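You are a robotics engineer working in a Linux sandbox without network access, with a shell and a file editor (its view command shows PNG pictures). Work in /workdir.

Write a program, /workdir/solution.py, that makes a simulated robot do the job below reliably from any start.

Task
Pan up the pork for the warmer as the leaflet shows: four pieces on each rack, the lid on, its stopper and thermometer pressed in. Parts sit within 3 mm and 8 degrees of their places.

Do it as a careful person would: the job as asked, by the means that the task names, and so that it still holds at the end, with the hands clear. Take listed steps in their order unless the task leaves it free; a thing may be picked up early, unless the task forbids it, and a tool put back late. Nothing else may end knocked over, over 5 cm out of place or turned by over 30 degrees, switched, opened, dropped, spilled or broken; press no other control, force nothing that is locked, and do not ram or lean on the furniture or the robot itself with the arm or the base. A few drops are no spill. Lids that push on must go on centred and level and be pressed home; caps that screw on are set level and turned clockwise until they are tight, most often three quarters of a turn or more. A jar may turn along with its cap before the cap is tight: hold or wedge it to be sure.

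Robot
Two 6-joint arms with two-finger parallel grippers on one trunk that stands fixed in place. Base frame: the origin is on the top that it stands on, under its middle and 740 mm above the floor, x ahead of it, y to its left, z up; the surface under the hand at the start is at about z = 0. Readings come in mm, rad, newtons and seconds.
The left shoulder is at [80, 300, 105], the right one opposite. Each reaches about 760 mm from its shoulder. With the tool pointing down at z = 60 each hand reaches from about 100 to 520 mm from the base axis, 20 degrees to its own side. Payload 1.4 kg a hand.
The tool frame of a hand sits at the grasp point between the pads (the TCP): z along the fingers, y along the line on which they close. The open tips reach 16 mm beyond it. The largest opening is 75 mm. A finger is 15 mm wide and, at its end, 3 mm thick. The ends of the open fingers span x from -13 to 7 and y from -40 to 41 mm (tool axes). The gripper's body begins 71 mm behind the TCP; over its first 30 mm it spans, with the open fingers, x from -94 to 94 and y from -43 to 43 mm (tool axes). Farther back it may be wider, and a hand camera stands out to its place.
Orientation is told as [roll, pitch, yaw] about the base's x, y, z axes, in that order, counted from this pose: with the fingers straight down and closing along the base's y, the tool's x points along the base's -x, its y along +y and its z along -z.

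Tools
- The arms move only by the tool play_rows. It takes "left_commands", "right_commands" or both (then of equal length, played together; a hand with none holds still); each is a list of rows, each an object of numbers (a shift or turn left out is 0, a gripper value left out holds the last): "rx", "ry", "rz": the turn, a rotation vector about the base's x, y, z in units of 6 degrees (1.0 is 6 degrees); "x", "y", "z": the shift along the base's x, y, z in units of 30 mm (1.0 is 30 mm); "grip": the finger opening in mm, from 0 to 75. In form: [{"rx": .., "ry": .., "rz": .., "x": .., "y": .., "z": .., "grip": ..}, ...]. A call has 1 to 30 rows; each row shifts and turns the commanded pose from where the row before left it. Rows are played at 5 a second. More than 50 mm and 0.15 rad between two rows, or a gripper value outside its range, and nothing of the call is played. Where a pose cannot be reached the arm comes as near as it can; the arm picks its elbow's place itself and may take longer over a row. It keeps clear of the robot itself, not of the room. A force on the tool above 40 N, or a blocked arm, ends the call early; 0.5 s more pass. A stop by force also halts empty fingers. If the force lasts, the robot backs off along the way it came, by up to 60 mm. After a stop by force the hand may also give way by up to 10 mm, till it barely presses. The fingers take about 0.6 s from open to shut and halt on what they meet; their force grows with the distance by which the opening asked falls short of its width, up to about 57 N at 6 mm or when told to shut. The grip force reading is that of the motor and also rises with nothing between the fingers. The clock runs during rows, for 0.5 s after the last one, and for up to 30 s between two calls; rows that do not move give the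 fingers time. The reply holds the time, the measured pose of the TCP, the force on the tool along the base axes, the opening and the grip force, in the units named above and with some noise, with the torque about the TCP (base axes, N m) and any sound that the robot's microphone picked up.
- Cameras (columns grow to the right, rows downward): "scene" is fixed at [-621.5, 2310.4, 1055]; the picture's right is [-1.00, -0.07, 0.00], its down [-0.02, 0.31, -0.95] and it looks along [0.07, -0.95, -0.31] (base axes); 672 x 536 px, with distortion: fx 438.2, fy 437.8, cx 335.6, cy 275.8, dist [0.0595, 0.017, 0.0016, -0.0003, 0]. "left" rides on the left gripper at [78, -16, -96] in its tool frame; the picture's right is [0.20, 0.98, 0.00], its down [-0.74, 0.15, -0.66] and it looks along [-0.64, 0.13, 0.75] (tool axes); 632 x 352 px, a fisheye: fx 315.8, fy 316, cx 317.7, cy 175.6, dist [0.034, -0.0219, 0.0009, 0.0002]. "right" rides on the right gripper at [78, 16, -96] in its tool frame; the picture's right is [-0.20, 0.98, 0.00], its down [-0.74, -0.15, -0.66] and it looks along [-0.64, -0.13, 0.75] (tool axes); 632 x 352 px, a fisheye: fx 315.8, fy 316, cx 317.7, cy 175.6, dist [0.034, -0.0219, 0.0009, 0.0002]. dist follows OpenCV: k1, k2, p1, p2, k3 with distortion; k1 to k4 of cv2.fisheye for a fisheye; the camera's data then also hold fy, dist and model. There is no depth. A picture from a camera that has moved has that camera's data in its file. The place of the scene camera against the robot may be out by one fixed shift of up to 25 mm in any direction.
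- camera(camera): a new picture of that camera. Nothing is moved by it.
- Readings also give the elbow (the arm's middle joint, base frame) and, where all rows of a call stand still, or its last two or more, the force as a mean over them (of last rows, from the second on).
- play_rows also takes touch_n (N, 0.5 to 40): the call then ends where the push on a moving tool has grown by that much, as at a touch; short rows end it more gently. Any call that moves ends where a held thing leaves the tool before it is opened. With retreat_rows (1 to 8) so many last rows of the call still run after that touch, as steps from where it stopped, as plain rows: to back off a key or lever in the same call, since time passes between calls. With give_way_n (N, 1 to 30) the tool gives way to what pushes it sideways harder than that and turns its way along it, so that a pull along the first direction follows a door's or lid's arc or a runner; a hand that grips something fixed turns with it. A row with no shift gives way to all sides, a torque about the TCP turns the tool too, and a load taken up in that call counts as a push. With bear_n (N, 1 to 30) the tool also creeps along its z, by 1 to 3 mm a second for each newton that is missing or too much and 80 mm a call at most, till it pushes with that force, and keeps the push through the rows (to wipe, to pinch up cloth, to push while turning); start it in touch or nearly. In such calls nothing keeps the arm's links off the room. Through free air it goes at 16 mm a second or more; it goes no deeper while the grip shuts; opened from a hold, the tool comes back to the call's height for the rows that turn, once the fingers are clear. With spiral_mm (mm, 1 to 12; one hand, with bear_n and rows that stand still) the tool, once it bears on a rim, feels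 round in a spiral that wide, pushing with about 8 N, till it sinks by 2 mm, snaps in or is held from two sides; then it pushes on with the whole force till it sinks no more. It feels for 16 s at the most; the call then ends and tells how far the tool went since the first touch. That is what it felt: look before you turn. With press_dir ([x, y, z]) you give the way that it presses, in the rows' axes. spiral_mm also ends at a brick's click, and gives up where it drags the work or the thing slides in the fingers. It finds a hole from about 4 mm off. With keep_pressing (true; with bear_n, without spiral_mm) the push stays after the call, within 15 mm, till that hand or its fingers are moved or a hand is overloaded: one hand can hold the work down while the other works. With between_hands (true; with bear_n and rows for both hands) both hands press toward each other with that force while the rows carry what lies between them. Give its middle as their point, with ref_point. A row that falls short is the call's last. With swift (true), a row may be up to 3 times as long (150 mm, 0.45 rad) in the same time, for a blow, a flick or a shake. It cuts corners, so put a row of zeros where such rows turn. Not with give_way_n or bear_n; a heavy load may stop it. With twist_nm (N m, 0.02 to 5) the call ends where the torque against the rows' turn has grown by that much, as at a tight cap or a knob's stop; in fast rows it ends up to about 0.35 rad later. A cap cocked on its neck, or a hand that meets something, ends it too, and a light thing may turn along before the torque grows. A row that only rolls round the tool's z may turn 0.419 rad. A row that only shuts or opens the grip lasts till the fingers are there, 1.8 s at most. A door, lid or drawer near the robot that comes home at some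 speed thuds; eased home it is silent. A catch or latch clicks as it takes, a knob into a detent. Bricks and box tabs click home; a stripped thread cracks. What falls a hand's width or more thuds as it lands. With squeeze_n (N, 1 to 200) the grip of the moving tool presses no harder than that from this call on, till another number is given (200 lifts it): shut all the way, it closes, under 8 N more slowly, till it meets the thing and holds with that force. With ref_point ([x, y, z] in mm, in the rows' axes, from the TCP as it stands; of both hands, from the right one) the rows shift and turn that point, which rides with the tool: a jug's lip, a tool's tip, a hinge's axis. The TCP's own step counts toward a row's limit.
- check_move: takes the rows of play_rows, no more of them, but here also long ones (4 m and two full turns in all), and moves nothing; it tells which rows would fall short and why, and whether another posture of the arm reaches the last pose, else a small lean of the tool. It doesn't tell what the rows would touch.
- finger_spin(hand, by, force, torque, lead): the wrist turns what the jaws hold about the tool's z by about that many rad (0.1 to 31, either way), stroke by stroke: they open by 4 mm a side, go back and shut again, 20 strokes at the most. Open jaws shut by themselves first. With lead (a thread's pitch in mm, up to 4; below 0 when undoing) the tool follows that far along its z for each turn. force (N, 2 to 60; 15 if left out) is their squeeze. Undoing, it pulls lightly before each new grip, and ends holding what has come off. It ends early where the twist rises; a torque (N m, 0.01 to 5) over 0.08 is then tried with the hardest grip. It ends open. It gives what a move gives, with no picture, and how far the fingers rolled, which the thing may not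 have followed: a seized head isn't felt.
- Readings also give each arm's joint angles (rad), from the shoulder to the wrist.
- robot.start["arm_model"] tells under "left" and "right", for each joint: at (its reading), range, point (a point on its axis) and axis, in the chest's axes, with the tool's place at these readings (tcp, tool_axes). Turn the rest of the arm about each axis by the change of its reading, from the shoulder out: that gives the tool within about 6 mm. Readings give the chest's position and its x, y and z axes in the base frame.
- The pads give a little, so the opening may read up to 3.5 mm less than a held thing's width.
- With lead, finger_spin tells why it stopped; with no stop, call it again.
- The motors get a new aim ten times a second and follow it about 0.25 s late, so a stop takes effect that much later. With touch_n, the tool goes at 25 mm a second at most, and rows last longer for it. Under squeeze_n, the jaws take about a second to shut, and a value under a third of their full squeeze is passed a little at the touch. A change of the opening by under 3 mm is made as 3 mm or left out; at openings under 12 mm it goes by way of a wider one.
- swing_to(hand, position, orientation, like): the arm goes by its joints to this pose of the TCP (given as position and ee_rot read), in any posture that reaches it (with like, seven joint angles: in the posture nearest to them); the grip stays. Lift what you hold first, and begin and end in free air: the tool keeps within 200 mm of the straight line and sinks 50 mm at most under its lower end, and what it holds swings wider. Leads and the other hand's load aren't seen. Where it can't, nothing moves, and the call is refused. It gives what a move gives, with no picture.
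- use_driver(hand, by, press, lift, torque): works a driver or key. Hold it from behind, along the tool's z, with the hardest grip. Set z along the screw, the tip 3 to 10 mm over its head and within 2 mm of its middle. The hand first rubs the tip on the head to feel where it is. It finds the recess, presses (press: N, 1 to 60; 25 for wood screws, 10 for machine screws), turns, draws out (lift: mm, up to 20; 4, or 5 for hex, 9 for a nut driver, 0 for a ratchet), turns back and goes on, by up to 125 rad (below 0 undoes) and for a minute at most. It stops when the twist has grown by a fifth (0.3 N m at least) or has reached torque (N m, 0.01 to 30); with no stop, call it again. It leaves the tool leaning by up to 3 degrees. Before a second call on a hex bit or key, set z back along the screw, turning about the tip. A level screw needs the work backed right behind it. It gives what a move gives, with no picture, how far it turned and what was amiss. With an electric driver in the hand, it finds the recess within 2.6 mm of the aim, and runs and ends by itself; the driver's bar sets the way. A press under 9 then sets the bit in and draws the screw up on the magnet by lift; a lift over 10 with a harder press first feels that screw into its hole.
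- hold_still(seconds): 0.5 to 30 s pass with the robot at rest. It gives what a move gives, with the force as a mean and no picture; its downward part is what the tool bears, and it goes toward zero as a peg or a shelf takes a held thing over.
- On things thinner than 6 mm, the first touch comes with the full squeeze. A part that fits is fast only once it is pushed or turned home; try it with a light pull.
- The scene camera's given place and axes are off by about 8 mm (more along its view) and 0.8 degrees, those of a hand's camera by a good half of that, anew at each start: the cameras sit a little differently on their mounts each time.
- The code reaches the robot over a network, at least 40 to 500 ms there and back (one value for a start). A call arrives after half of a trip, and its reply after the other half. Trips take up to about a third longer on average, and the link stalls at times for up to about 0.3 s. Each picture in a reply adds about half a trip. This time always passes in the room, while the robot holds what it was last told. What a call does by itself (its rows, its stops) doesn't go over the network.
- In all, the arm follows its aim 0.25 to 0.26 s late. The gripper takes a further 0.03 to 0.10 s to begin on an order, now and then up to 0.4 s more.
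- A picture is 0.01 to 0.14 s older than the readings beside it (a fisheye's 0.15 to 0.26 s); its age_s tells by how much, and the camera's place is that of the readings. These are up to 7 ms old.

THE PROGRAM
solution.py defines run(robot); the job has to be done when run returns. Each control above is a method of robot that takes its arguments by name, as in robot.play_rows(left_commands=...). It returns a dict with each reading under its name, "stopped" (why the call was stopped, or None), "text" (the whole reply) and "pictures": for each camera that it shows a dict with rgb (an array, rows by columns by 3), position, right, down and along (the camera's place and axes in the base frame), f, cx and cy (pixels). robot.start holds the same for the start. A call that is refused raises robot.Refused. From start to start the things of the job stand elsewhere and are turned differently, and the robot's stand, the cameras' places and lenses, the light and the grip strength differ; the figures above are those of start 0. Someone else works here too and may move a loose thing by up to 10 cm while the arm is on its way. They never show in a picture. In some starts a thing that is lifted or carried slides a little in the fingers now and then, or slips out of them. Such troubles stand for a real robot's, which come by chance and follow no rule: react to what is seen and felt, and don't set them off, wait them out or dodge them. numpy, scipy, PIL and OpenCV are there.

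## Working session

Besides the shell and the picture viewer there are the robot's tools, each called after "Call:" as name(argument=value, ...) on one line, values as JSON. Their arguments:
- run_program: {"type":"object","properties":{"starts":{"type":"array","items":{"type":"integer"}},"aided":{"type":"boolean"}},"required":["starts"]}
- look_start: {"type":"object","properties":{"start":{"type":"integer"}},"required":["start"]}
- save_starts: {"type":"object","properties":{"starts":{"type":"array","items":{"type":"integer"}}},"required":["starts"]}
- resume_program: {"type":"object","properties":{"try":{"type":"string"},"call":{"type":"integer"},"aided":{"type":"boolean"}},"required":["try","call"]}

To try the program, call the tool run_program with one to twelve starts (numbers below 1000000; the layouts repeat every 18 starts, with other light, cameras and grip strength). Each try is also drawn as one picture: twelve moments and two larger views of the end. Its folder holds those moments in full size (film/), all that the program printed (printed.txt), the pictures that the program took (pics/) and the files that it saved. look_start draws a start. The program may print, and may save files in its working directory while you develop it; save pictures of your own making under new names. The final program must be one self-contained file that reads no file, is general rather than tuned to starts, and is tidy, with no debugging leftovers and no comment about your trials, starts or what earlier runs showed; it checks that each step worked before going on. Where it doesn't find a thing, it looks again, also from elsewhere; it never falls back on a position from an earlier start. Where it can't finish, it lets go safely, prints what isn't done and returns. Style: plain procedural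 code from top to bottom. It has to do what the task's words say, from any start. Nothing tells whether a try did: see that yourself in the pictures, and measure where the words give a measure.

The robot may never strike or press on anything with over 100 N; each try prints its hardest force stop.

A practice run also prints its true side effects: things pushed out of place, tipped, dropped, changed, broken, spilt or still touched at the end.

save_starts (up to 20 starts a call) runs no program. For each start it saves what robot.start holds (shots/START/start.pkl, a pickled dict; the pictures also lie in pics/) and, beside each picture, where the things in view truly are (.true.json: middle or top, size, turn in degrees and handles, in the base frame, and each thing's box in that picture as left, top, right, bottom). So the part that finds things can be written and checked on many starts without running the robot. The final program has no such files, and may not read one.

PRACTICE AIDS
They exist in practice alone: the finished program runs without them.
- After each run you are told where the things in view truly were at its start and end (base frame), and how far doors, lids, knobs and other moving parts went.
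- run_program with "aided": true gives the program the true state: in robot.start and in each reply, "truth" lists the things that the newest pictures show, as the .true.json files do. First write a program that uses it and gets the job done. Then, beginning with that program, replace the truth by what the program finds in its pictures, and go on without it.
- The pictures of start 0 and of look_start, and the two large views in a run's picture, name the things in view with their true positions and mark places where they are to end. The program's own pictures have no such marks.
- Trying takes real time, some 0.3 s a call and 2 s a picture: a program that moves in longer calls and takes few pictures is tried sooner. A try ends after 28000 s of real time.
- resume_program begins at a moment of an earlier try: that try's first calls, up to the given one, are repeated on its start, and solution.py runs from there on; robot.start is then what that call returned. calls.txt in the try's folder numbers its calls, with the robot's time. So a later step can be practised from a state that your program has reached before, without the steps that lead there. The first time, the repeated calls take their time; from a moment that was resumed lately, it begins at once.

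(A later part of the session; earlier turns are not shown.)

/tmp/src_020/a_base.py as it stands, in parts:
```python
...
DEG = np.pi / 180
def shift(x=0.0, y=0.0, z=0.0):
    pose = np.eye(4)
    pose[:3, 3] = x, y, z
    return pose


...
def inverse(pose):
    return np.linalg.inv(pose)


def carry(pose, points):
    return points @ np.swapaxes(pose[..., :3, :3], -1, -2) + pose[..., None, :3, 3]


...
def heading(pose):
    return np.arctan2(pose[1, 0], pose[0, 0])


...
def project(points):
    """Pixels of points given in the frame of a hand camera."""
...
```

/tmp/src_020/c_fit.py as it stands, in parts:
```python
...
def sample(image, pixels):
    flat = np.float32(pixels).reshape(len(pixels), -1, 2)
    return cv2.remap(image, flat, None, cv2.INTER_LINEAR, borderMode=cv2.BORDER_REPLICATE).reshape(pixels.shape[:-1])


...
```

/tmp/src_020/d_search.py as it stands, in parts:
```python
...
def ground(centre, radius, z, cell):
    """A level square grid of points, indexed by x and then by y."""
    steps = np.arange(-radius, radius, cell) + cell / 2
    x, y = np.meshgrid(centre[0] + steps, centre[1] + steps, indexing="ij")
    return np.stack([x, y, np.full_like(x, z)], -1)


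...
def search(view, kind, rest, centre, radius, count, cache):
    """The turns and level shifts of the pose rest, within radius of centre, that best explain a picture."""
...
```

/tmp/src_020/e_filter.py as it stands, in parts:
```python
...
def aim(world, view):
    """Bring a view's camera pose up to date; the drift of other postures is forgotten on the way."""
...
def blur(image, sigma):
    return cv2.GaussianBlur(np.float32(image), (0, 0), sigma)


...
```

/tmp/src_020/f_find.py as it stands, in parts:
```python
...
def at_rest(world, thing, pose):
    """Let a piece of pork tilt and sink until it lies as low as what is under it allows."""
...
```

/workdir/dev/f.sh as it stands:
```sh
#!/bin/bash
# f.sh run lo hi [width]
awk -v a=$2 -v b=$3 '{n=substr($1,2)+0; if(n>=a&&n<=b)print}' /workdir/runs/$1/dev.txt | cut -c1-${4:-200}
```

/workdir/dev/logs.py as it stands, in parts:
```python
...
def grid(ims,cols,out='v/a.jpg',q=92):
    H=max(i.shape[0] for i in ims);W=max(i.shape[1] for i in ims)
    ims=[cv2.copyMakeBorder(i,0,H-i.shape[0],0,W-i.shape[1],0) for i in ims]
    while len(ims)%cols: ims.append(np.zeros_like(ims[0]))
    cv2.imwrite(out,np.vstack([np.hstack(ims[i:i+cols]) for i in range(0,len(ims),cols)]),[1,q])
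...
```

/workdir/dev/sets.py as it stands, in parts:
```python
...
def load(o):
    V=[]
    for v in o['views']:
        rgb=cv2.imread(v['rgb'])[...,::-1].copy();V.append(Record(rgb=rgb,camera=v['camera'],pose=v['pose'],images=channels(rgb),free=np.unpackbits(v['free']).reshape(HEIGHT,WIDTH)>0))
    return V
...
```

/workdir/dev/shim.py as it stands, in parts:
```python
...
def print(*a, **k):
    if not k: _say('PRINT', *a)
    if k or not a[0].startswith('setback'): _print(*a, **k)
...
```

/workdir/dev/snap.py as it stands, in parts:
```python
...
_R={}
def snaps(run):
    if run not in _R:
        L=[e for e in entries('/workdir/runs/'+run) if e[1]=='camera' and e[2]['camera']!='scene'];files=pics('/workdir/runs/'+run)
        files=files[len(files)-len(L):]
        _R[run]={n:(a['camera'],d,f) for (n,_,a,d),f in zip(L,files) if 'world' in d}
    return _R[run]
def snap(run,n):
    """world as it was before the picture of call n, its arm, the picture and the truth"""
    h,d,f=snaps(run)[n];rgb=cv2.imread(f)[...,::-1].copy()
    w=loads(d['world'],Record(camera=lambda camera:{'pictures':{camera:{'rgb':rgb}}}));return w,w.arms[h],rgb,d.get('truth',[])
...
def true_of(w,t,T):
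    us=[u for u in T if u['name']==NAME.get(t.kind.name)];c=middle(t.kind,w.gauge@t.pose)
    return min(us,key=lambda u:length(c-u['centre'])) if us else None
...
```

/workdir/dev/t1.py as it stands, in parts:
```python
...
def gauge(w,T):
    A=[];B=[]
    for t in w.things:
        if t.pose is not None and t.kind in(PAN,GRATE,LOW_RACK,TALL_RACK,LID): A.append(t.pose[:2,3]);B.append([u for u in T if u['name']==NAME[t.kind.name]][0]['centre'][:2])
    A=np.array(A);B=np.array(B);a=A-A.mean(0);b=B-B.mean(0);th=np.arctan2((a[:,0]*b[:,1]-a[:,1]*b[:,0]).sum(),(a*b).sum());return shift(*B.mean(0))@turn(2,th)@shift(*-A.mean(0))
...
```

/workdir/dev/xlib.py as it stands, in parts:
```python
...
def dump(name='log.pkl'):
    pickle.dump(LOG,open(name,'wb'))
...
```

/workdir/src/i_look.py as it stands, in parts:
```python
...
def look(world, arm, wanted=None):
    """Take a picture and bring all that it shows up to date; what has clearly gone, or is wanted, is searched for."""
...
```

```bash
cd /workdir; for s in 54 55 56 57 58 59 60 61 62 63 64 65; do echo "== $s"; grep -h "PLAN.*pork" runs/021_start$s/dev.txt | awk '{t=""; for(i=1;i<=NF;i++){ if($i~/^TIP|^RELAY/)t=$i; if($i=="true")tr=$(i+1)}; printf "%s:%s(%s) ", $6, t, tr}'; echo; done
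```

```text
== 54
13:(0) 14:(0) 9:RELAY(0) 9:(0) 8:TIP-65(0) 8:RELAY(0) 8:TIP+65(0) 8:(0) 8:(0) 8:(0) 8:(0) 9:(0) 10:TIP-65(0) 10:TIP+65(0) 10:(0) 11:TIP-65(0) 11:RELAY(0) 11:TIP+65(0) 11:(0) 12:RELAY(14) 12:TIP+65(0) 12:(0) 7:RELAY(0) 7:TIP+65(0) 7:(0) 11:(0) 10:(0) 10:(0) 7:(0) 7:(0) 11:(0) 11:(0) 11:(0) 
== 55
9:(0) 13:(0) 10:(0) 14:RELAY(0) 14:(0) 10:(0) 8:(0) 12:TIP-65(124) 12:(124) 12:TIP-65(124) 12:TIP+65(124) 12:(124) 11:RELAY(0) 11:TIP-65(0) 11:(0) 7:RELAY(0) 7:RELAY(0) 7:(0) 7:(0) 7:(0) 7:(0) 8:(0) 11:(0) 
== 56
9:(0) 8:(0) 7:(0) 11:RELAY(0) 11:(0) 7:(0) 8:(0) 11:(0) 14:(0) 10:TIP-65(0) 10:(0) 12:TIP+65(0) 13:TIP-65(0) 13:TIP+65(0) 13:RELAY(0) 13:(0) 12:RELAY(0) 12:TIP-65(0) 12:(0) 
== 57
7:(0) 13:(0) 14:RELAY(0) 14:(0) 10:(0) 7:(0) 10:(0) 8:TIP+65(0) 8:TIP-65(0) 8:RELAY(0) 8:(0) 11:TIP-65(0) 11:RELAY(0) 11:(0) 12:TIP-65(0) 12:(0) 9:RELAY(0) 9:TIP+65(0) 9:TIP-65(0) 9:(0) 
== 58
8:(0) 11:(0) 13:(0) 14:(0) 8:(0) 13:(0) 7:(0) 12:RELAY(0) 12:(0) 9:TIP-65(0) 9:RELAY(0) 9:(0) 10:TIP+65(0) 10:TIP-65(0) 10:(0) 10:(0) 
== 59
7:(0) 9:(0) 10:(14) 11:RELAY(18) 11:(0) 7:(0) 12:(0) 8:TIP-65(0) 13:TIP-65(0) 13:RELAY(0) 13:(0) 8:RELAY(0) 8:(0) 14:RELAY(0) 14:TIP+65(0) 14:TIP-65(0) 14:(0) 8:(0) 8:(0) 12:(0) 14:(0) 13:(0) 
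== 60
9:(0) 14:(0) 10:RELAY(0) 10:(0) 11:RELAY(0) 11:(0) 11:(0) 14:(0) 7:TIP-65(0) 7:(0) 8:TIP-65(12) 8:TIP+65(12) 8:(11) 13:TIP-65(124) 13:TIP+65(124) 13:TIP-65(180) 13:TIP+65(180) 13:(180) 12:RELAY(0) 12:RELAY(0) 12:TIP+65(0) 12:(0) 7:(0) 8:(0) 7:RELAY(0) 7:(0) 12:(0) 13:(180) 
== 61
13:(0) 7:(0) 14:(0) 8:RELAY(0) 8:(0) 7:(0) 7:(0) 8:(0) 13:(0) 14:(0) 9:TIP+65(0) 9:TIP-65(0) 9:RELAY(0) 9:(0) 10:TIP+65(0) 10:TIP-65(0) 10:RELAY(0) 10:(0) 11:TIP-65(0) 11:TIP+65(0) 11:(0) 12:RELAY(88) 12:TIP+65(88) 12:(41) 12:TIP-65(41) 12:(0) 10:(0) 11:(0) 12:(0) 11:(0) 
== 62
11:(0) 10:(0) 13:(0) 12:RELAY(0) 12:(0) 10:(0) 12:(0) 8:TIP+65(0) 8:(0) 14:TIP+65(0) 14:RELAY(0) 14:(0) 9:RELAY(0) 9:TIP-65(0) 9:TIP+65(0) 9:(0) 7:RELAY(0) 7:RELAY(0) 7:(0) 7:(0) 7:(0) 8:RELAY(0) 8:TIP-65(0) 8:(0) 9:(0) 
== 63
9:(0) 13:(0) 7:(0) 12:(0) 12:(0) 12:(0) 9:(0) 14:(0) 8:TIP-65(0) 8:TIP+65(0) 8:(0) 10:TIP-65(0) 10:(0) 11:TIP-65(124) 11:TIP+65(124) 11:TIP+65(180) 11:TIP-65(180) 11:(180) 8:(0) 10:RELAY(0) 10:(0) 11:(180) 14:(0) 8:(0) 11:(180) 14:(0) 14:(0) 
== 64
9:(0) 12:(0) 7:RELAY(0) 7:(0) 10:TIP+65(0) 10:RELAY(0) 11:TIP-65(0) 11:TIP+65(0) 11:RELAY(0) 11:(0) 7:(0) 11:(0) 8:TIP+65(22) 8:RELAY(16) 13:TIP-65(0) 13:TIP+65(0) 13:(0) 10:TIP-65(0) 10:TIP+65(0) 10:RELAY(0) 10:TIP+65(0) 10:TIP-65(88) 10:TIP+65(41) 10:(0) 8:RELAY(13) 8:RELAY(0) 8:TIP-65(0) 8:(0) 14:RELAY(124) 14:RELAY(124) 14:TIP+65(124) 14:(41) 14:TIP+65(41) 14:RELAY(0) 14:(0) 13:(0) 
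== 65
11:(0) 13:(0) 14:(0) 12:RELAY(19) 12:(0) 11:(0) 12:(0) 11:(0) 13:(0) 7:TIP-65(0) 7:(0) 8:TIP-65(14) 10:TIP-65(0) 10:TIP+65(0) 10:(0) 8:RELAY(14) 8:(0) 9:RELAY(0) 9:TIP+65(0) 9:(0) 9:(0) 9:(0) 10:(0) 
```

```bash
cd /workdir; cat > dev/s1.py <<'E'
# dataset of pairs of measuring views
from snap import *
import snap as S,sys,re,glob
out=[]
for p in sorted(glob.glob('/workdir/runs/'+sys.argv[1]+'*')):
    run=os.path.basename(p);L=open(p+'/dev.txt').read().split('\n');pend=[];jobs=[]
    for l in L:
        if 'MEASURE' in l: pend.append(int(l.split()[0][1:]))
        m=re.search(r'INSPECT pork (\d+)',l)
        if m:
            if len(pend)==2: jobs.append((pend,int(m[1])))
            pend=[]
    for cs,i in jobs:
        V=[]
        for c in cs:
            w,arm,rgb,T=snap(run,c);t=w.things[i];v=look(w,arm);aim(w,v);V.append((v.camera,snaps(run)[c][2],arm.hand,arm.opening,arm.camera))
        u=true_of(w,t,T)
        if u is None: continue
        pose=t.pose if t.place else at_rest(w,t,t.pose)
        out.append(dict(run=run,c=cs,i=i,V=V,pose=pose,tilt=u['tilt'],yaw=u['yaw']-heading(w.gauge@t.pose)/DEG,placed=bool(t.place),ft=u['foot_top_z'],size=u['size']))
    S._R.clear();print(run,len(out),flush=True)
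pickle.dump(out,open(sys.argv[2],'wb'))
E
(OMP_NUM_THREADS=1 python3 dev/s1.py 021_start5 /tmp/s1a.pkl > /tmp/m2a.txt 2>&1 &); OMP_NUM_THREADS=1 python3 dev/s1.py 021_start6 /tmp/s1b.pkl; sleep 10; cat /tmp/m2a.txt
cat > dev/s2.py <<'E'
from lib import *
import collections
D=pickle.load(open('/tmp/s1a.pkl','rb'))+pickle.load(open('/tmp/s1b.pkl','rb'))
if __name__=='__main__':
    print(sorted(collections.Counter(d['tilt'] for d in D).items()))
    for d in D:
        if d['tilt']>30: print(d['run'],d['c'],d['i'],d['tilt'],round(d['yaw']),d['ft'],d['size'],[(inverse(d['pose'])@v[0])[:3,3].round() for v in d['V']],[v[2] for v in d['V']])
E
OMP_NUM_THREADS=1 python3 dev/s2.py
```

```text
021_start60 36
021_start61 74
021_start62 107
021_start63 142
021_start64 186
021_start65 217
021_start54 40
021_start55 71
021_start56 98
021_start57 126
021_start58 150
021_start59 180
[(0, 353), (11, 1), (12, 2), (14, 4), (15, 1), (16, 1), (18, 1), (19, 1), (23, 1), (41, 5), (88, 3), (124, 11), (180, 13)]
021_start55 [333, 335] 12 124 -180 [-8.0, 51.0] [101.0, 44.0, 40.0] [array([-39.,   6., 222.]), array([ 36.,  -6., 241.])] ['right', 'right']
021_start55 [398, 400] 12 124 181 [10.0, 69.0] [101.0, 44.0, 40.0] [array([ 46.,   4., 252.]), array([-41.,   2., 255.])] ['right', 'right']
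021_start55 [414, 416] 12 124 180 [10.0, 69.0] [101.0, 44.0, 40.0] [array([-47.,   9., 246.]), array([ 50.,  -5., 242.])] ['left', 'left']
021_start55 [429, 431] 12 124 180 [10.0, 69.0] [101.0, 44.0, 40.0] [array([-40.,  -0., 214.]), array([ 45.,   3., 238.])] ['left', 'left']
021_start55 [457, 459] 12 180 182 [18.0, 58.0] [101.0, 44.0, 40.0] [array([-44.,   6., 234.]), array([ 40.,   4., 237.])] ['left', 'left']
021_start55 [757, 759] 12 180 -180 [65.0, 105.0] [101.0, 44.0, 40.0] [array([ 43.,   9., 246.]), array([-43.,  -3., 242.])] ['left', 'left']
021_start60 [377, 379] 13 124 -180 [-8.0, 51.0] [101.0, 44.0, 40.0] [array([-48.,   0., 233.]), array([ 37.,  -5., 237.])] ['right', 'right']
021_start60 [498, 500] 13 124 180 [10.0, 69.0] [101.0, 44.0, 40.0] [array([-48.,   3., 253.]), array([ 32.,  -4., 211.])] ['right', 'right']
021_start60 [528, 530] 13 180 182 [18.0, 58.0] [101.0, 44.0, 40.0] [array([-41.,   8., 239.]), array([ 34.,  -5., 238.])] ['left', 'left']
021_start60 [543, 545] 13 180 181 [18.0, 58.0] [101.0, 44.0, 40.0] [array([-38.,   7., 245.]), array([ 38.,   2., 241.])] ['left', 'left']
021_start60 [556, 558] 13 180 181 [18.0, 58.0] [101.0, 44.0, 40.0] [array([-45.,   1., 234.]), array([ 54.,   2., 249.])] ['right', 'right']
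021_start60 [777, 779] 13 180 -180 [65.0, 105.0] [101.0, 44.0, 40.0] [array([ 43.,   7., 229.]), array([-35.,   4., 238.])] ['left', 'left']
021_start60 [801, 803] 13 180 -181 [65.0, 105.0] [101.0, 44.0, 40.0] [array([-48.,  -5., 236.]), array([ 45.,   3., 243.])] ['left', 'left']
021_start61 [415, 418] 12 88 178 [-1.0, 45.0] [101.0, 44.0, 40.0] [array([ 41.,  -8., 254.]), array([-46.,  -0., 257.])] ['right', 'left']
021_start61 [656, 658] 12 88 -181 [17.0, 62.0] [101.0, 44.0, 40.0] [array([ 38.,  -3., 240.]), array([-42.,   6., 248.])] ['left', 'left']
021_start61 [683, 685] 12 41 -181 [12.0, 71.0] [101.0, 44.0, 40.0] [array([ 48.,  -4., 254.]), array([-43., -10., 242.])] ['left', 'left']
021_start61 [697, 699] 12 41 -181 [12.0, 71.0] [101.0, 44.0, 40.0] [array([ 36.,  -4., 196.]), array([-35.,  -4., 237.])] ['left', 'left']
021_start63 [202, 204] 11 124 2 [-8.0, 51.0] [101.0, 44.0, 40.0] [array([-41.,   3., 211.]), array([ 35.,   3., 204.])] ['right', 'right']
021_start63 [507, 509] 11 124 0 [-8.0, 51.0] [101.0, 44.0, 40.0] [array([-47., -13., 243.]), array([ 45.,   1., 252.])] ['right', 'right']
021_start63 [536, 538] 11 180 3 [0.0, 40.0] [101.0, 44.0, 40.0] [array([ 49.,   1., 258.]), array([-33.,   5., 250.])] ['right', 'right']
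021_start63 [550, 552] 11 180 3 [0.0, 40.0] [101.0, 44.0, 40.0] [array([ 49.,   1., 244.]), array([-40.,  -8., 231.])] ['left', 'left']
021_start63 [564, 566] 11 180 3 [0.0, 40.0] [101.0, 44.0, 40.0] [array([ 45.,  -2., 234.]), array([-41.,   5., 246.])] ['left', 'left']
021_start63 [681, 683] 11 180 -358 [65.0, 105.0] [101.0, 44.0, 40.0] [array([ 31.,  -1., 187.]), array([-31.,   8., 206.])] ['left', 'left']
021_start63 [704, 706] 11 180 -359 [65.0, 105.0] [101.0, 44.0, 40.0] [array([-43.,   2., 226.]), array([ 36.,  -9., 243.])] ['left', 'left']
021_start63 [771, 773] 11 180 0 [65.0, 105.0] [101.0, 44.0, 40.0] [array([-52.,  -2., 245.]), array([ 43.,  11., 238.])] ['left', 'left']
021_start64 [210, 212] 14 124 1 [-8.0, 51.0] [101.0, 44.0, 40.0] [array([-46.,   6., 230.]), array([ 29.,  -5., 208.])] ['right', 'right']
021_start64 [542, 544] 10 88 1 [17.0, 62.0] [101.0, 44.0, 40.0] [array([-43., -15., 250.]), array([ 32.,   2., 205.])] ['right', 'right']
021_start64 [576, 578] 10 41 0 [12.0, 71.0] [101.0, 44.0, 40.0] [array([-37.,  -9., 238.]), array([ 37.,   4., 247.])] ['right', 'right']
021_start64 [725, 727] 14 124 2 [-8.0, 51.0] [101.0, 44.0, 40.0] [array([ 41.,   6., 244.]), array([-40.,   0., 230.])] ['right', 'right']
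021_start64 [760, 762] 14 124 3 [-8.0, 51.0] [101.0, 44.0, 40.0] [array([ 44.,  -5., 242.]), array([-36.,  -0., 232.])] ['left', 'left']
021_start64 [791, 793] 14 41 2 [-6.0, 53.0] [101.0, 44.0, 40.0] [array([-52.,  -1., 260.]), array([ 31.,  -0., 201.])] ['left', 'left']
021_start64 [804, 806] 14 41 1 [-6.0, 53.0] [101.0, 44.0, 40.0] [array([ 36., -15., 228.]), array([-34.,   9., 207.])] ['left', 'left']
```

```bash
cd /workdir; cat > dev/s3.py <<'E'
from s2 import *
from scipy.ndimage import uniform_filter
import sys
def chan(rgb,a=.8,b=4):
    rgb=np.float32(rgb);m=np.log(np.maximum(rgb@np.float32([1,0,-.7]),0)+15);return blur(m,a)-blur(m,b)
def load(d):
    if 'rgb' not in d: d['rgb']=[cv2.imread(v[1])[...,::-1].copy() for v in d['V']]
    return d['rgb']
X,Y,Z=np.arange(-36,36.1,1),np.arange(-24,24.1,1),np.arange(12,54.1,1.)
GR=np.stack(np.meshgrid(Z,X,Y,indexing='ij'),-1)[...,[1,2,0]]
def volume(d,k,im,dy=0,pose=None):
    P=(d['pose'] if pose is None else pose)@shift(0,dy);return sample(im,project(carry(inverse(d['V'][k][0])@P,GR.reshape(len(Z),-1,3)))).reshape(GR.shape[:3])
def ncc(a,b,w=(1,13,5)):
    f=lambda v:uniform_filter(v,w);return f(a*b)/np.sqrt(f(a*a)*f(b*b)+1e-7)
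def stereo(d,**k):
    ims=[chan(r,**k) for r in load(d)];A=volume(d,0,ims[0]);best=None
    B=volume(d,1,ims[1])
    def sc(dy): return ncc(A,np.roll(B,dy,2)).max(0)[:,10:-10].mean()
    dys=np.arange(-4,5);s=np.array([sc(dy) for dy in dys]);i=np.clip(s.argmax(),1,7);dy=dys[i]+.5*(s[i-1]-s[i+1])/(s[i-1]-2*s[i]+s[i+1])
    return ncc(volume(d,0,ims[0],dy/2),volume(d,1,ims[1],-dy/2)),dy,s.max()
def panel(d):
    C,dy,s=stereo(d);P=C[:,8:-8].mean(1)[::-1];p=cv2.applyColorMap(np.uint8(np.clip(P/.9,0,1)*255),cv2.COLORMAP_JET);p=cv2.resize(p,None,fx=3,fy=3,interpolation=0)
    g=ground((0,0),56,30,1/3)[:,95:-94];px=project(carry(inverse(d['V'][0][0])@d['pose'],g));im=np.dstack([sample(np.float32(d['rgb'][0][...,k]),px) for k in (2,1,0)]);im=np.uint8(255*(im/255)**.6)[::2]
    H=uniform_filter(C,(1,5,3)).argmax(0);h=cv2.resize(cv2.applyColorMap(np.uint8(np.clip(H/42,0,1)*255),cv2.COLORMAP_TURBO),(147,110),interpolation=0)
    o=np.vstack([im,h,p]);cv2.putText(o,f"{d['run'][-2:]}/{d['i']} T{d['tilt']} {dy:.1f} {s:.2f}",(2,12),0,.42,(0,255,255),1);return o
if __name__=='__main__':
    seen=set();R=[]
    for d in sorted(D,key=lambda d:-d['tilt']):
        k=(d['run'],d['i'],d['tilt'])
        if d['tilt']>30 and sum(1 for e in R if (e['run'],e['i'],e['tilt'])==k)<2: R.append(d)
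    U=[d for d in D if d['tilt']==0][::22]
    grid([panel(d) for d in (R+U)[:39]],13)
E
time OMP_NUM_THREADS=1 python3 dev/s3.py
```

```text
real	0m4.978s
user	0m3.984s
sys	0m0.783s
```

View /workdir/v/a.jpg

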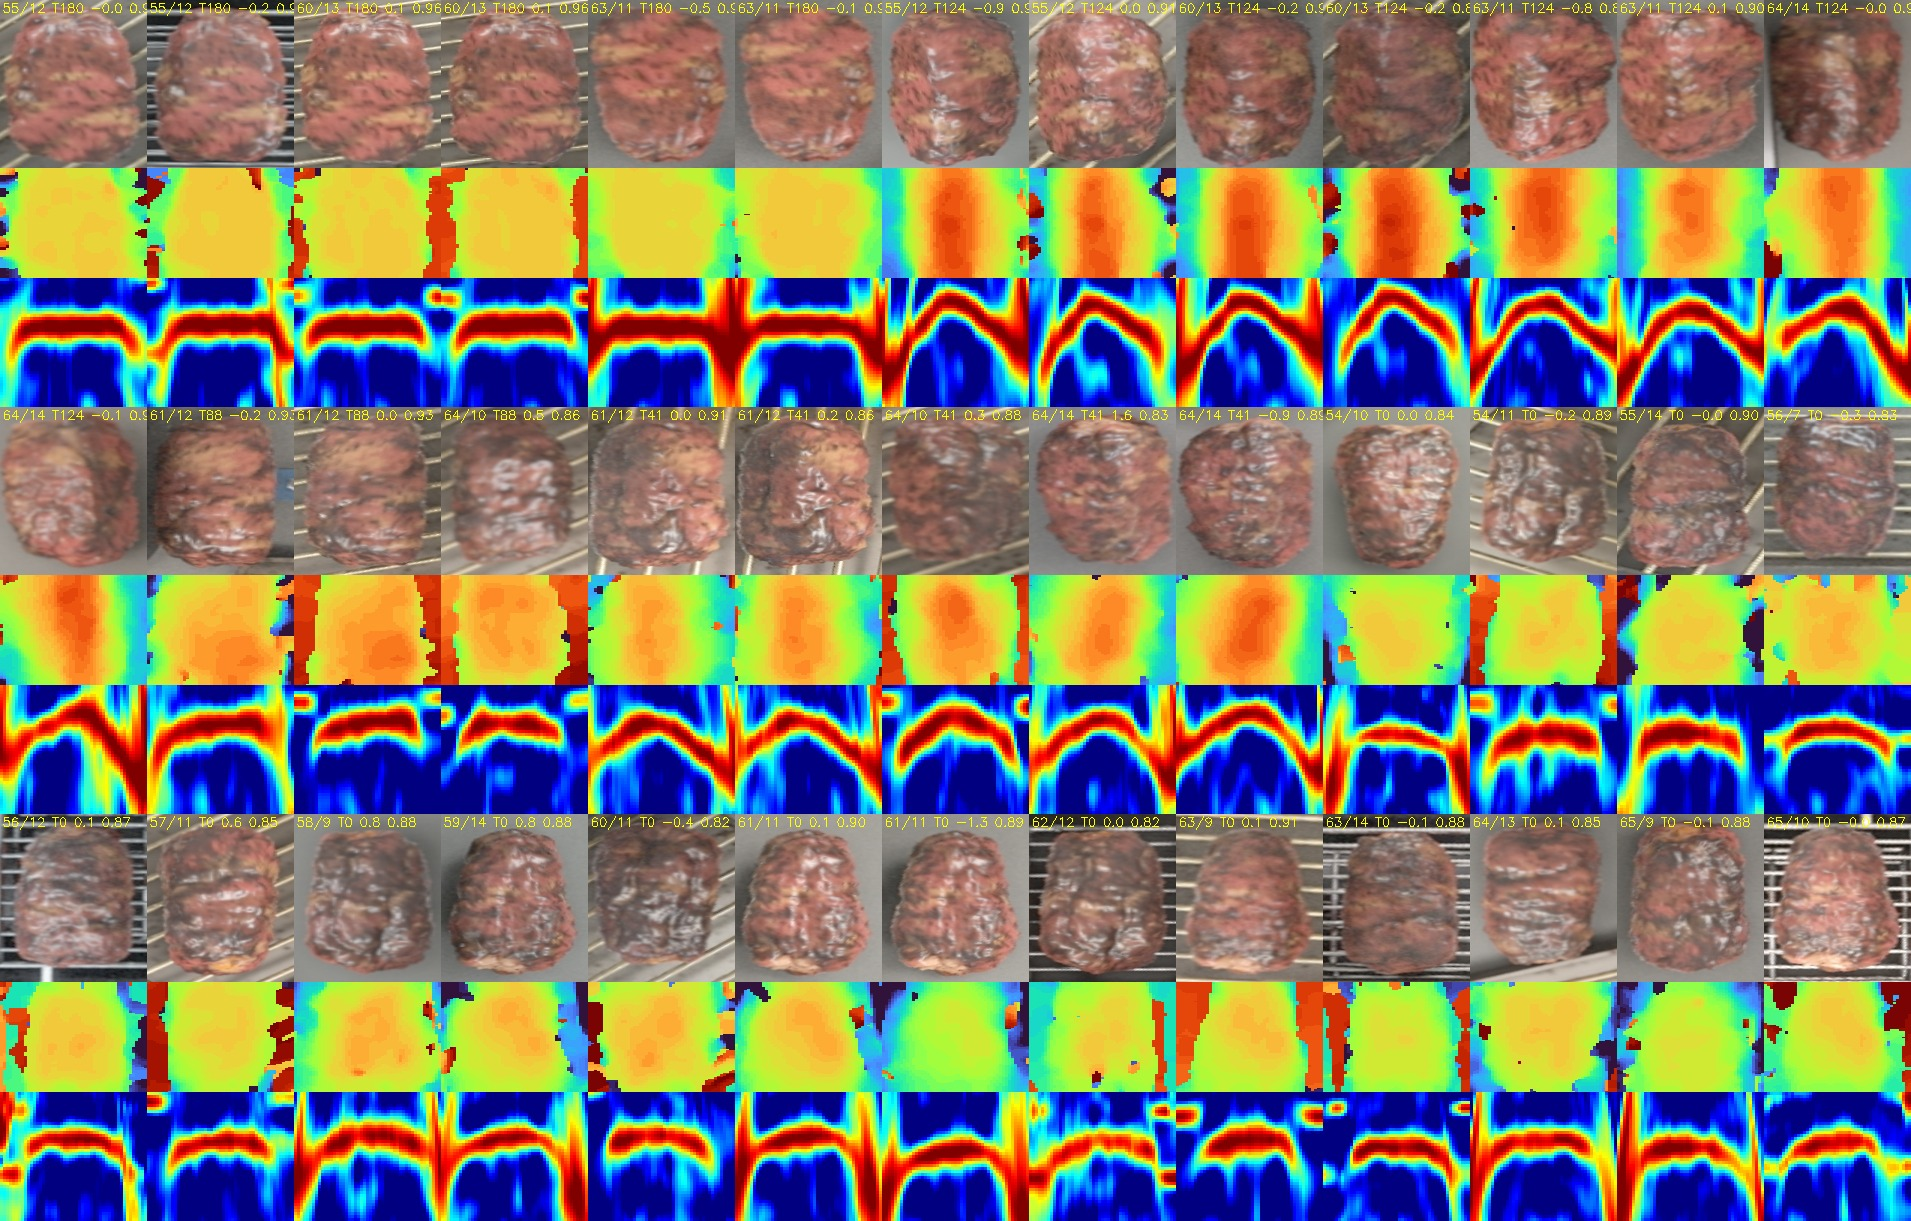

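```bash
cd /workdir; cat > dev/tips.py <<'E'
import sys,glob,re
for p in sorted(sum([glob.glob(f'/workdir/runs/{a}_*') for a in sys.argv[1:]],[])):
    L=open(p+'/dev.txt').read().split('\n')
    for k,l in enumerate(L):
        if '] PLAN' in l and 'TIP' in l:
            blk=[]
            for m in L[k+1:]:
                if '] PLAN' in m: break
                blk.append(m)
            if any('mottle' in m for m in blk):
                pin=[m for m in blk if 'PINCH' in m];ins=[m for m in blk if 'INSPECT' in m];tr=[re.search(r'tilt \d+/(\d+)',m) for m in blk if 'mottle' in m or 'track' in m]
                print(p[-11:],l.split()[0],re.search(r'TIP\S+',l)[0],re.search(r'lean.*true \S+',l)[0],'pinch',pin[0].split()[3],'held',[t and int(t[1]) for t in tr],'->',ins and (re.findall(r'tilt \d+/(\d+)',ins[0]) or ['?'])[-1])
E
python3 dev/tips.py 021 016 017 015
```

```text
016_start37 [302 TIP-65 lean 30 tilt 23 true 124 pinch 40.7 held [124, 60, 58] -> 0
016_start42 [352 TIP+65 lean 21 tilt 20 true 12 pinch 46.8 held [13, 77, 78] -> 0
016_start42 [454 TIP-65 lean 30 tilt 23 true 124 pinch 39.0 held [120, 55, 53] -> 41
016_start42 [498 TIP+65 lean 22 tilt -22 true 41 pinch 44.2 held [41, 104, 106] -> 88
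016_start42 [523 TIP-65 lean 22 tilt 22 true 88 pinch 43.5 held [89, 25, 24] -> 41
016_start42 [566 TIP+65 lean 29 tilt 22 true 0 pinch 41.8 held [0, 63, 65] -> 88
016_start42 [599 TIP-65 lean 24 tilt -22 true 88 pinch 40.8 held [91, 33, 31] -> 0
016_start43 [452 TIP-65 lean 24 tilt -22 true 88 pinch 41.5 held [93, 31, 30] -> 0
016_start46 [406 TIP-65 lean 22 tilt 22 true 0 pinch 44.2 held [0, 63, 65] -> 0
016_start48 [586 TIP+65 lean 29 tilt 22 true 124 pinch 38.3 held [116, 51, 50] -> 124
016_start48 [616 TIP+65 lean 29 tilt -22 true 124 pinch 38.3 held [116, 51, 50] -> 41
016_start48 [661 TIP+65 lean 24 tilt -22 true 41 pinch 43.9 held [41, 24, 24] -> 0
016_start48 [738 TIP-65 lean 22 tilt 22 true 124 pinch 38.3 held [115, 52, 51] -> 0
016_start52 [486 TIP+65 lean 21 tilt 21 true 88 pinch 41.2 held [92, 41, 39] -> 41
016_start52 [519 TIP-65 lean 22 tilt -22 true 41 pinch 39.8 held [48, 114, 117] -> 124
016_start52 [551 TIP+65 lean 22 tilt 22 true 124 pinch 39.2 held [122, 58, 57] -> 41
016_start52 [604 TIP+65 lean 24 tilt -22 true 0 pinch 44.0 held [0, 64, 65] -> 0
021_start55 [369 TIP-65 lean 29 tilt 22 true 124 pinch 40.2 held [122, 54, 53] -> 124
021_start55 [431 TIP+65 lean 24 tilt 22 true 124 pinch 43.4 held [124, 172, 171] -> 180
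021_start60 [472 TIP-65 lean 29 tilt 22 true 124 pinch 40.0 held [121, 55, 54] -> 124
021_start60 [500 TIP+65 lean 24 tilt 22 true 124 pinch 43.7 held [124, 172, 171] -> 180
021_start61 [658 TIP+65 lean 22 tilt -22 true 88 pinch 43.9 held [89, 25, 24] -> 41
021_start61 [699 TIP-65 lean 22 tilt 22 true 41 pinch 43.9 held [10, 73, 74] -> 0
021_start63 [481 TIP-65 lean 29 tilt 22 true 124 pinch 40.6 held [122, 58, 56] -> 124
021_start63 [509 TIP+65 lean 24 tilt -22 true 124 pinch 43.6 held [124, 173, 170] -> 180
021_start64 [495 TIP+65 lean 39 tilt -21 true 0 pinch 39.7 held [3] -> 0
021_start64 [517 TIP+65 lean 29 tilt -22 true 0 pinch 44.3 held [0, 64, 65] -> 88
021_start64 [544 TIP-65 lean 24 tilt -22 true 88 pinch 43.5 held [89, 25, 24] -> 41
021_start64 [762 TIP+65 lean 24 tilt 22 true 124 pinch 40.7 held [123, 51, 51] -> 41
021_start64 [806 TIP+65 lean 22 tilt 22 true 41 pinch 44.1 held [40, 24, 25] -> 0
```

```bash
cd /workdir; dev/f.sh 021_start55 50 57 190; dev/f.sh 021_start55 825 915 190 | grep -v "settle\|  look" | cut -c1-200 | head -50
```

```text
[50 119s]   settle 1  [-0.9 -2.2  0.6] [-0.5 -1.  -0.2] 0.4 deg [0.2, -0.1, 0.0]
[51 120s]   grip (0, 200) 3.5 50.9
[54 126s]   TEXT stopped in row 3 (left hand): the held thing left the tool; the commanded pose is now the measured one | [] [[0.3, 0.6, -1.1]]
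[54 126s] PRINT setback: the left arm was stopped: stopped in row 3 (left hand): the held thing left the tool; the commanded pose is now the measured one
[55 127s] PRINT setback: the left arm was stopped: stopped in row 3 (left hand): the held thing left the tool; the commanded pose is now the measured one
[55 127s] RECOVER <run_path>.Setback: the left arm was stopped: stopped in row 3 (left hand): the held thing left the tool; the commanded pose is now the measured one
[57 129s]   grip (36,) 36.0 0.1
[827 1421s] INSPECT lid 4 err [-5.1 -1.4 -0.7] yaw -0.2 tilt 0/0 => err [-4.9 -1.4 -0.7] yaw -0.3 tilt 0/0 [1.4 0.  0.7] TRUE off [2. 1.] z [55.0, 168.0] yaw -0 tilt 0
[829 1427s] INSPECT stopper 15 err [ 4.3 -2.7  0.2] yaw 0.0 tilt 0/0 => err [ 4.7 -2.6  0.3] yaw 0.0 tilt 0/0 [0.8 0.  0.5] TRUE off [-0.5  0.9] z [125.0, 154.0] yaw 44 tilt 0
[833 1434s]   REST thermometer err [ 1.7 -3.4  1.7] yaw -0.0 tilt 4/0
[833 1434s] INSPECT thermometer 16 err [ 1.2 -3.4  1.8] yaw -0.0 tilt 5/0 => err [ 1.7 -3.4  1.7] yaw -0.0 tilt 4/0
[833 1434s] PLAN left thermometer 16 [575. 104.   2.] -> [319. 318. 112.]  cost 1.6 lean 34 tilt 4 true 0 cpu 174
[843 1455s]   grip (0, 200) 40.2 50.6
[845 1458s]   TEXT stopped in row 6 (left hand): the held thing left the tool; the commanded pose is now the measured one | [] [[-0.9, -0.3, -0.9]]
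[845 1458s] PRINT setback: the left arm was stopped: stopped in row 6 (left hand): the held thing left the tool; the commanded pose is now the measured one
[845 1458s] RECOVER <run_path>.Setback: the left arm was stopped: stopped in row 6 (left hand): the held thing left the tool; the commanded pose is now the measured one
[847 1460s]   grip (58,) 57.4 0.1
[849 1464s]   FOLLOW thermometer 16 True [-25.8 -47.   -4.9] err [ 3.8 -0.3 -5. ] yaw -0.0 tilt 4/180
[851 1466s]   FOLLOW thermometer 16 True [-8.9  8.7 -6.4] err [ -5.5   7.2 -11.4] yaw -0.0 tilt 1/180
[851 1466s]   REST thermometer err [ -5.1   6.7 -12.5] yaw -0.0 tilt 1/180
[851 1466s] INSPECT thermometer 16 err [ 4.8 -2.6  0. ] yaw -0.0 tilt 0/0 => err [ -5.1   6.7 -12.5] yaw -0.0 tilt 1/180
[851 1466s] PLAN left thermometer 16 [543.  66. -12.] -> [319. 318. 112.]  cost 1.9 lean 27 tilt -0 true 180 cpu 178
[853 1476s]   FOLLOW thermometer 16 True [ -4.1 -15.4  -5.5] err [ -9.6  -9.  -18. ] yaw -0.0 tilt 1/180
[855 1480s]   FOLLOW thermometer 16 True [12.3  5.5  6.4] err [  2.2  -3.7 -11.7] yaw -0.0 tilt 2/180
[857 1484s]   FOLLOW thermometer 16 True [-7.6 -7.  -4.7] err [ -4.7 -10.5 -16.4] yaw -0.0 tilt 0/180
[857 1484s]   REST thermometer err [ -2.   -6.8 -20.3] yaw -0.0 tilt 0/180
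[857 1484s] INSPECT thermometer 16 err [ -9.6  -9.  -18. ] yaw -0.0 tilt 1/180 => err [ -2.   -6.8 -20.3] yaw -0.0 tilt 0/180
[857 1484s] PLAN left thermometer 16 [546.  53. -20.] -> [319. 318. 112.]  cost 4.1 lean 28 tilt -0 true 180 cpu 186
[863 1500s]   grip (0, 200) 39.9 51.3
[867 1508s]   held True [ 2.3 -0.4  1.2] [ 0.4  1.6 -0.2] err [ -2.7  -2.5 -24.9] yaw -0.0 tilt 2/179
[869 1510s]   held True [ 0.7  0.1 -0.5] [-0.1  0.7  0.2] err [ -2.4  -2.1 -25.6] yaw -0.0 tilt 1/180
[875 1518s] HOLE thermometer calls 4 h 4.7
[883 1530s] PRESS False calls 8 from z 117.1 moved [-0.4  1.1 -1.4]
[884 1531s]   grip (58,) 57.7 0.0
[887 1534s] PLACED thermometer [6.6 0.1 1.3] TRUE off [-0.5 -1.2] z [134.0, 173.0] yaw 12 tilt 180
[891 1543s] INSPECT lid 4 err [-4.8 -1.6 -0.4] yaw 0.2 tilt 0/0 => err [-4.6 -1.3 -0.3] yaw 0.3 tilt 0/0 [2.5 0.3 0.6] TRUE off [2. 1.] z [55.0, 168.0] yaw -0 tilt 0
[893 1549s]   FOLLOW thermometer 16 True [ 3.  -1.4 17.8] err [ 1.  -4.3 -7.1] yaw 0.0 tilt 1/180
[895 1552s]   FOLLOW thermometer 16 True [ 9.4 -6.1 -8.2] err [ 10.3  -9.8 -15.3] yaw 0.0 tilt 0/180
[895 1552s]   REST thermometer err [  9.8  -9.4 -15.8] yaw 0.0 tilt 1/180
[895 1552s] INSPECT thermometer 16 err [ -3.1  -1.6 -24.9] yaw -0.0 tilt 0/180 => err [  9.8  -9.4 -15.8] yaw 0.0 tilt 1/180 [12.1  5.6  0.5] TRUE off [-0.5 -1.4] z [134.0, 173.0] yaw 12 til
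[895 1552s] PLAN left thermometer 16 [329. 313. 118.] -> [318. 319. 113.]  cost 2.2 lean 28 tilt -0 true 180 cpu 193
[897 1563s]   FOLLOW thermometer 16 True [-16.7  -4.1  -1.1] err [ -7.1 -13.9 -16.9] yaw 0.0 tilt 0/180
[899 1568s]   FOLLOW thermometer 16 True [ 5.4 10.8  9. ] err [-0.8 -3.2 -7.9] yaw 0.0 tilt 2/180
[901 1572s]   FOLLOW thermometer 16 True [10.1 -8.3 -5.7] err [  8.9 -11.3 -13.7] yaw 0.0 tilt 1/180
[901 1572s]   REST thermometer err [  8.2 -10.7 -14.7] yaw 0.0 tilt 1/180
[901 1572s] INSPECT thermometer 16 err [ -7.1 -13.9 -16.9] yaw 0.0 tilt 0/180 => err [  8.2 -10.7 -14.7] yaw 0.0 tilt 1/180 [11.   6.5  0.6] TRUE off [-0.5 -1.1] z [134.0, 173.0] yaw 12 tilt
[901 1572s] PLAN left thermometer 16 [327. 311. 119.] -> [319. 318. 113.]  cost 2.5 lean 35 tilt 1 true 180 cpu 199
[903 1584s]   FOLLOW thermometer 16 True [-24.1 -24.9   5.8] err [-15.5 -35.5  -8.9] yaw 0.0 tilt 2/180
[905 1589s]   FOLLOW thermometer 16 True [17.2 26.3 -2.1] err [  1.   -8.1 -11. ] yaw 0.0 tilt 4/180
[907 1593s]   FOLLOW thermometer 16 True [10.3  1.4 -0.6] err [ 11.   -8.  -11.6] yaw 0.0 tilt 1/180
[907 1593s]   REST thermometer err [ 1.3 -6.6 -8.1] yaw 0.0 tilt 1/180
[907 1593s] INSPECT thermometer 16 err [-15.5 -35.5  -8.9] yaw 0.0 tilt 2/180 => err [ 1.3 -6.6 -8.1] yaw 0.0 tilt 1/180 [ 3.7 12.9  1.6] TRUE off [-0.5 -1. ] z [134.0, 173.0] yaw 12 tilt 18
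[907 1593s] PLAN left thermometer 16 [321. 315. 126.] -> [319. 318. 113.]  cost 2.2 lean 41 tilt -1 true 180 cpu 205
[909 1602s]   FOLLOW thermometer 16 False [0. 0. 0.] err [ 1.3 -6.6 -8.1] yaw 0.0 tilt 1/180
[909 1602s] PRINT setback: the thermometer is not seen before the hand
[909 1602s] RECOVER <run_path>.Setback: the thermometer is not seen before the hand
[910 1604s]   grip (58,) 57.7 0.0
```

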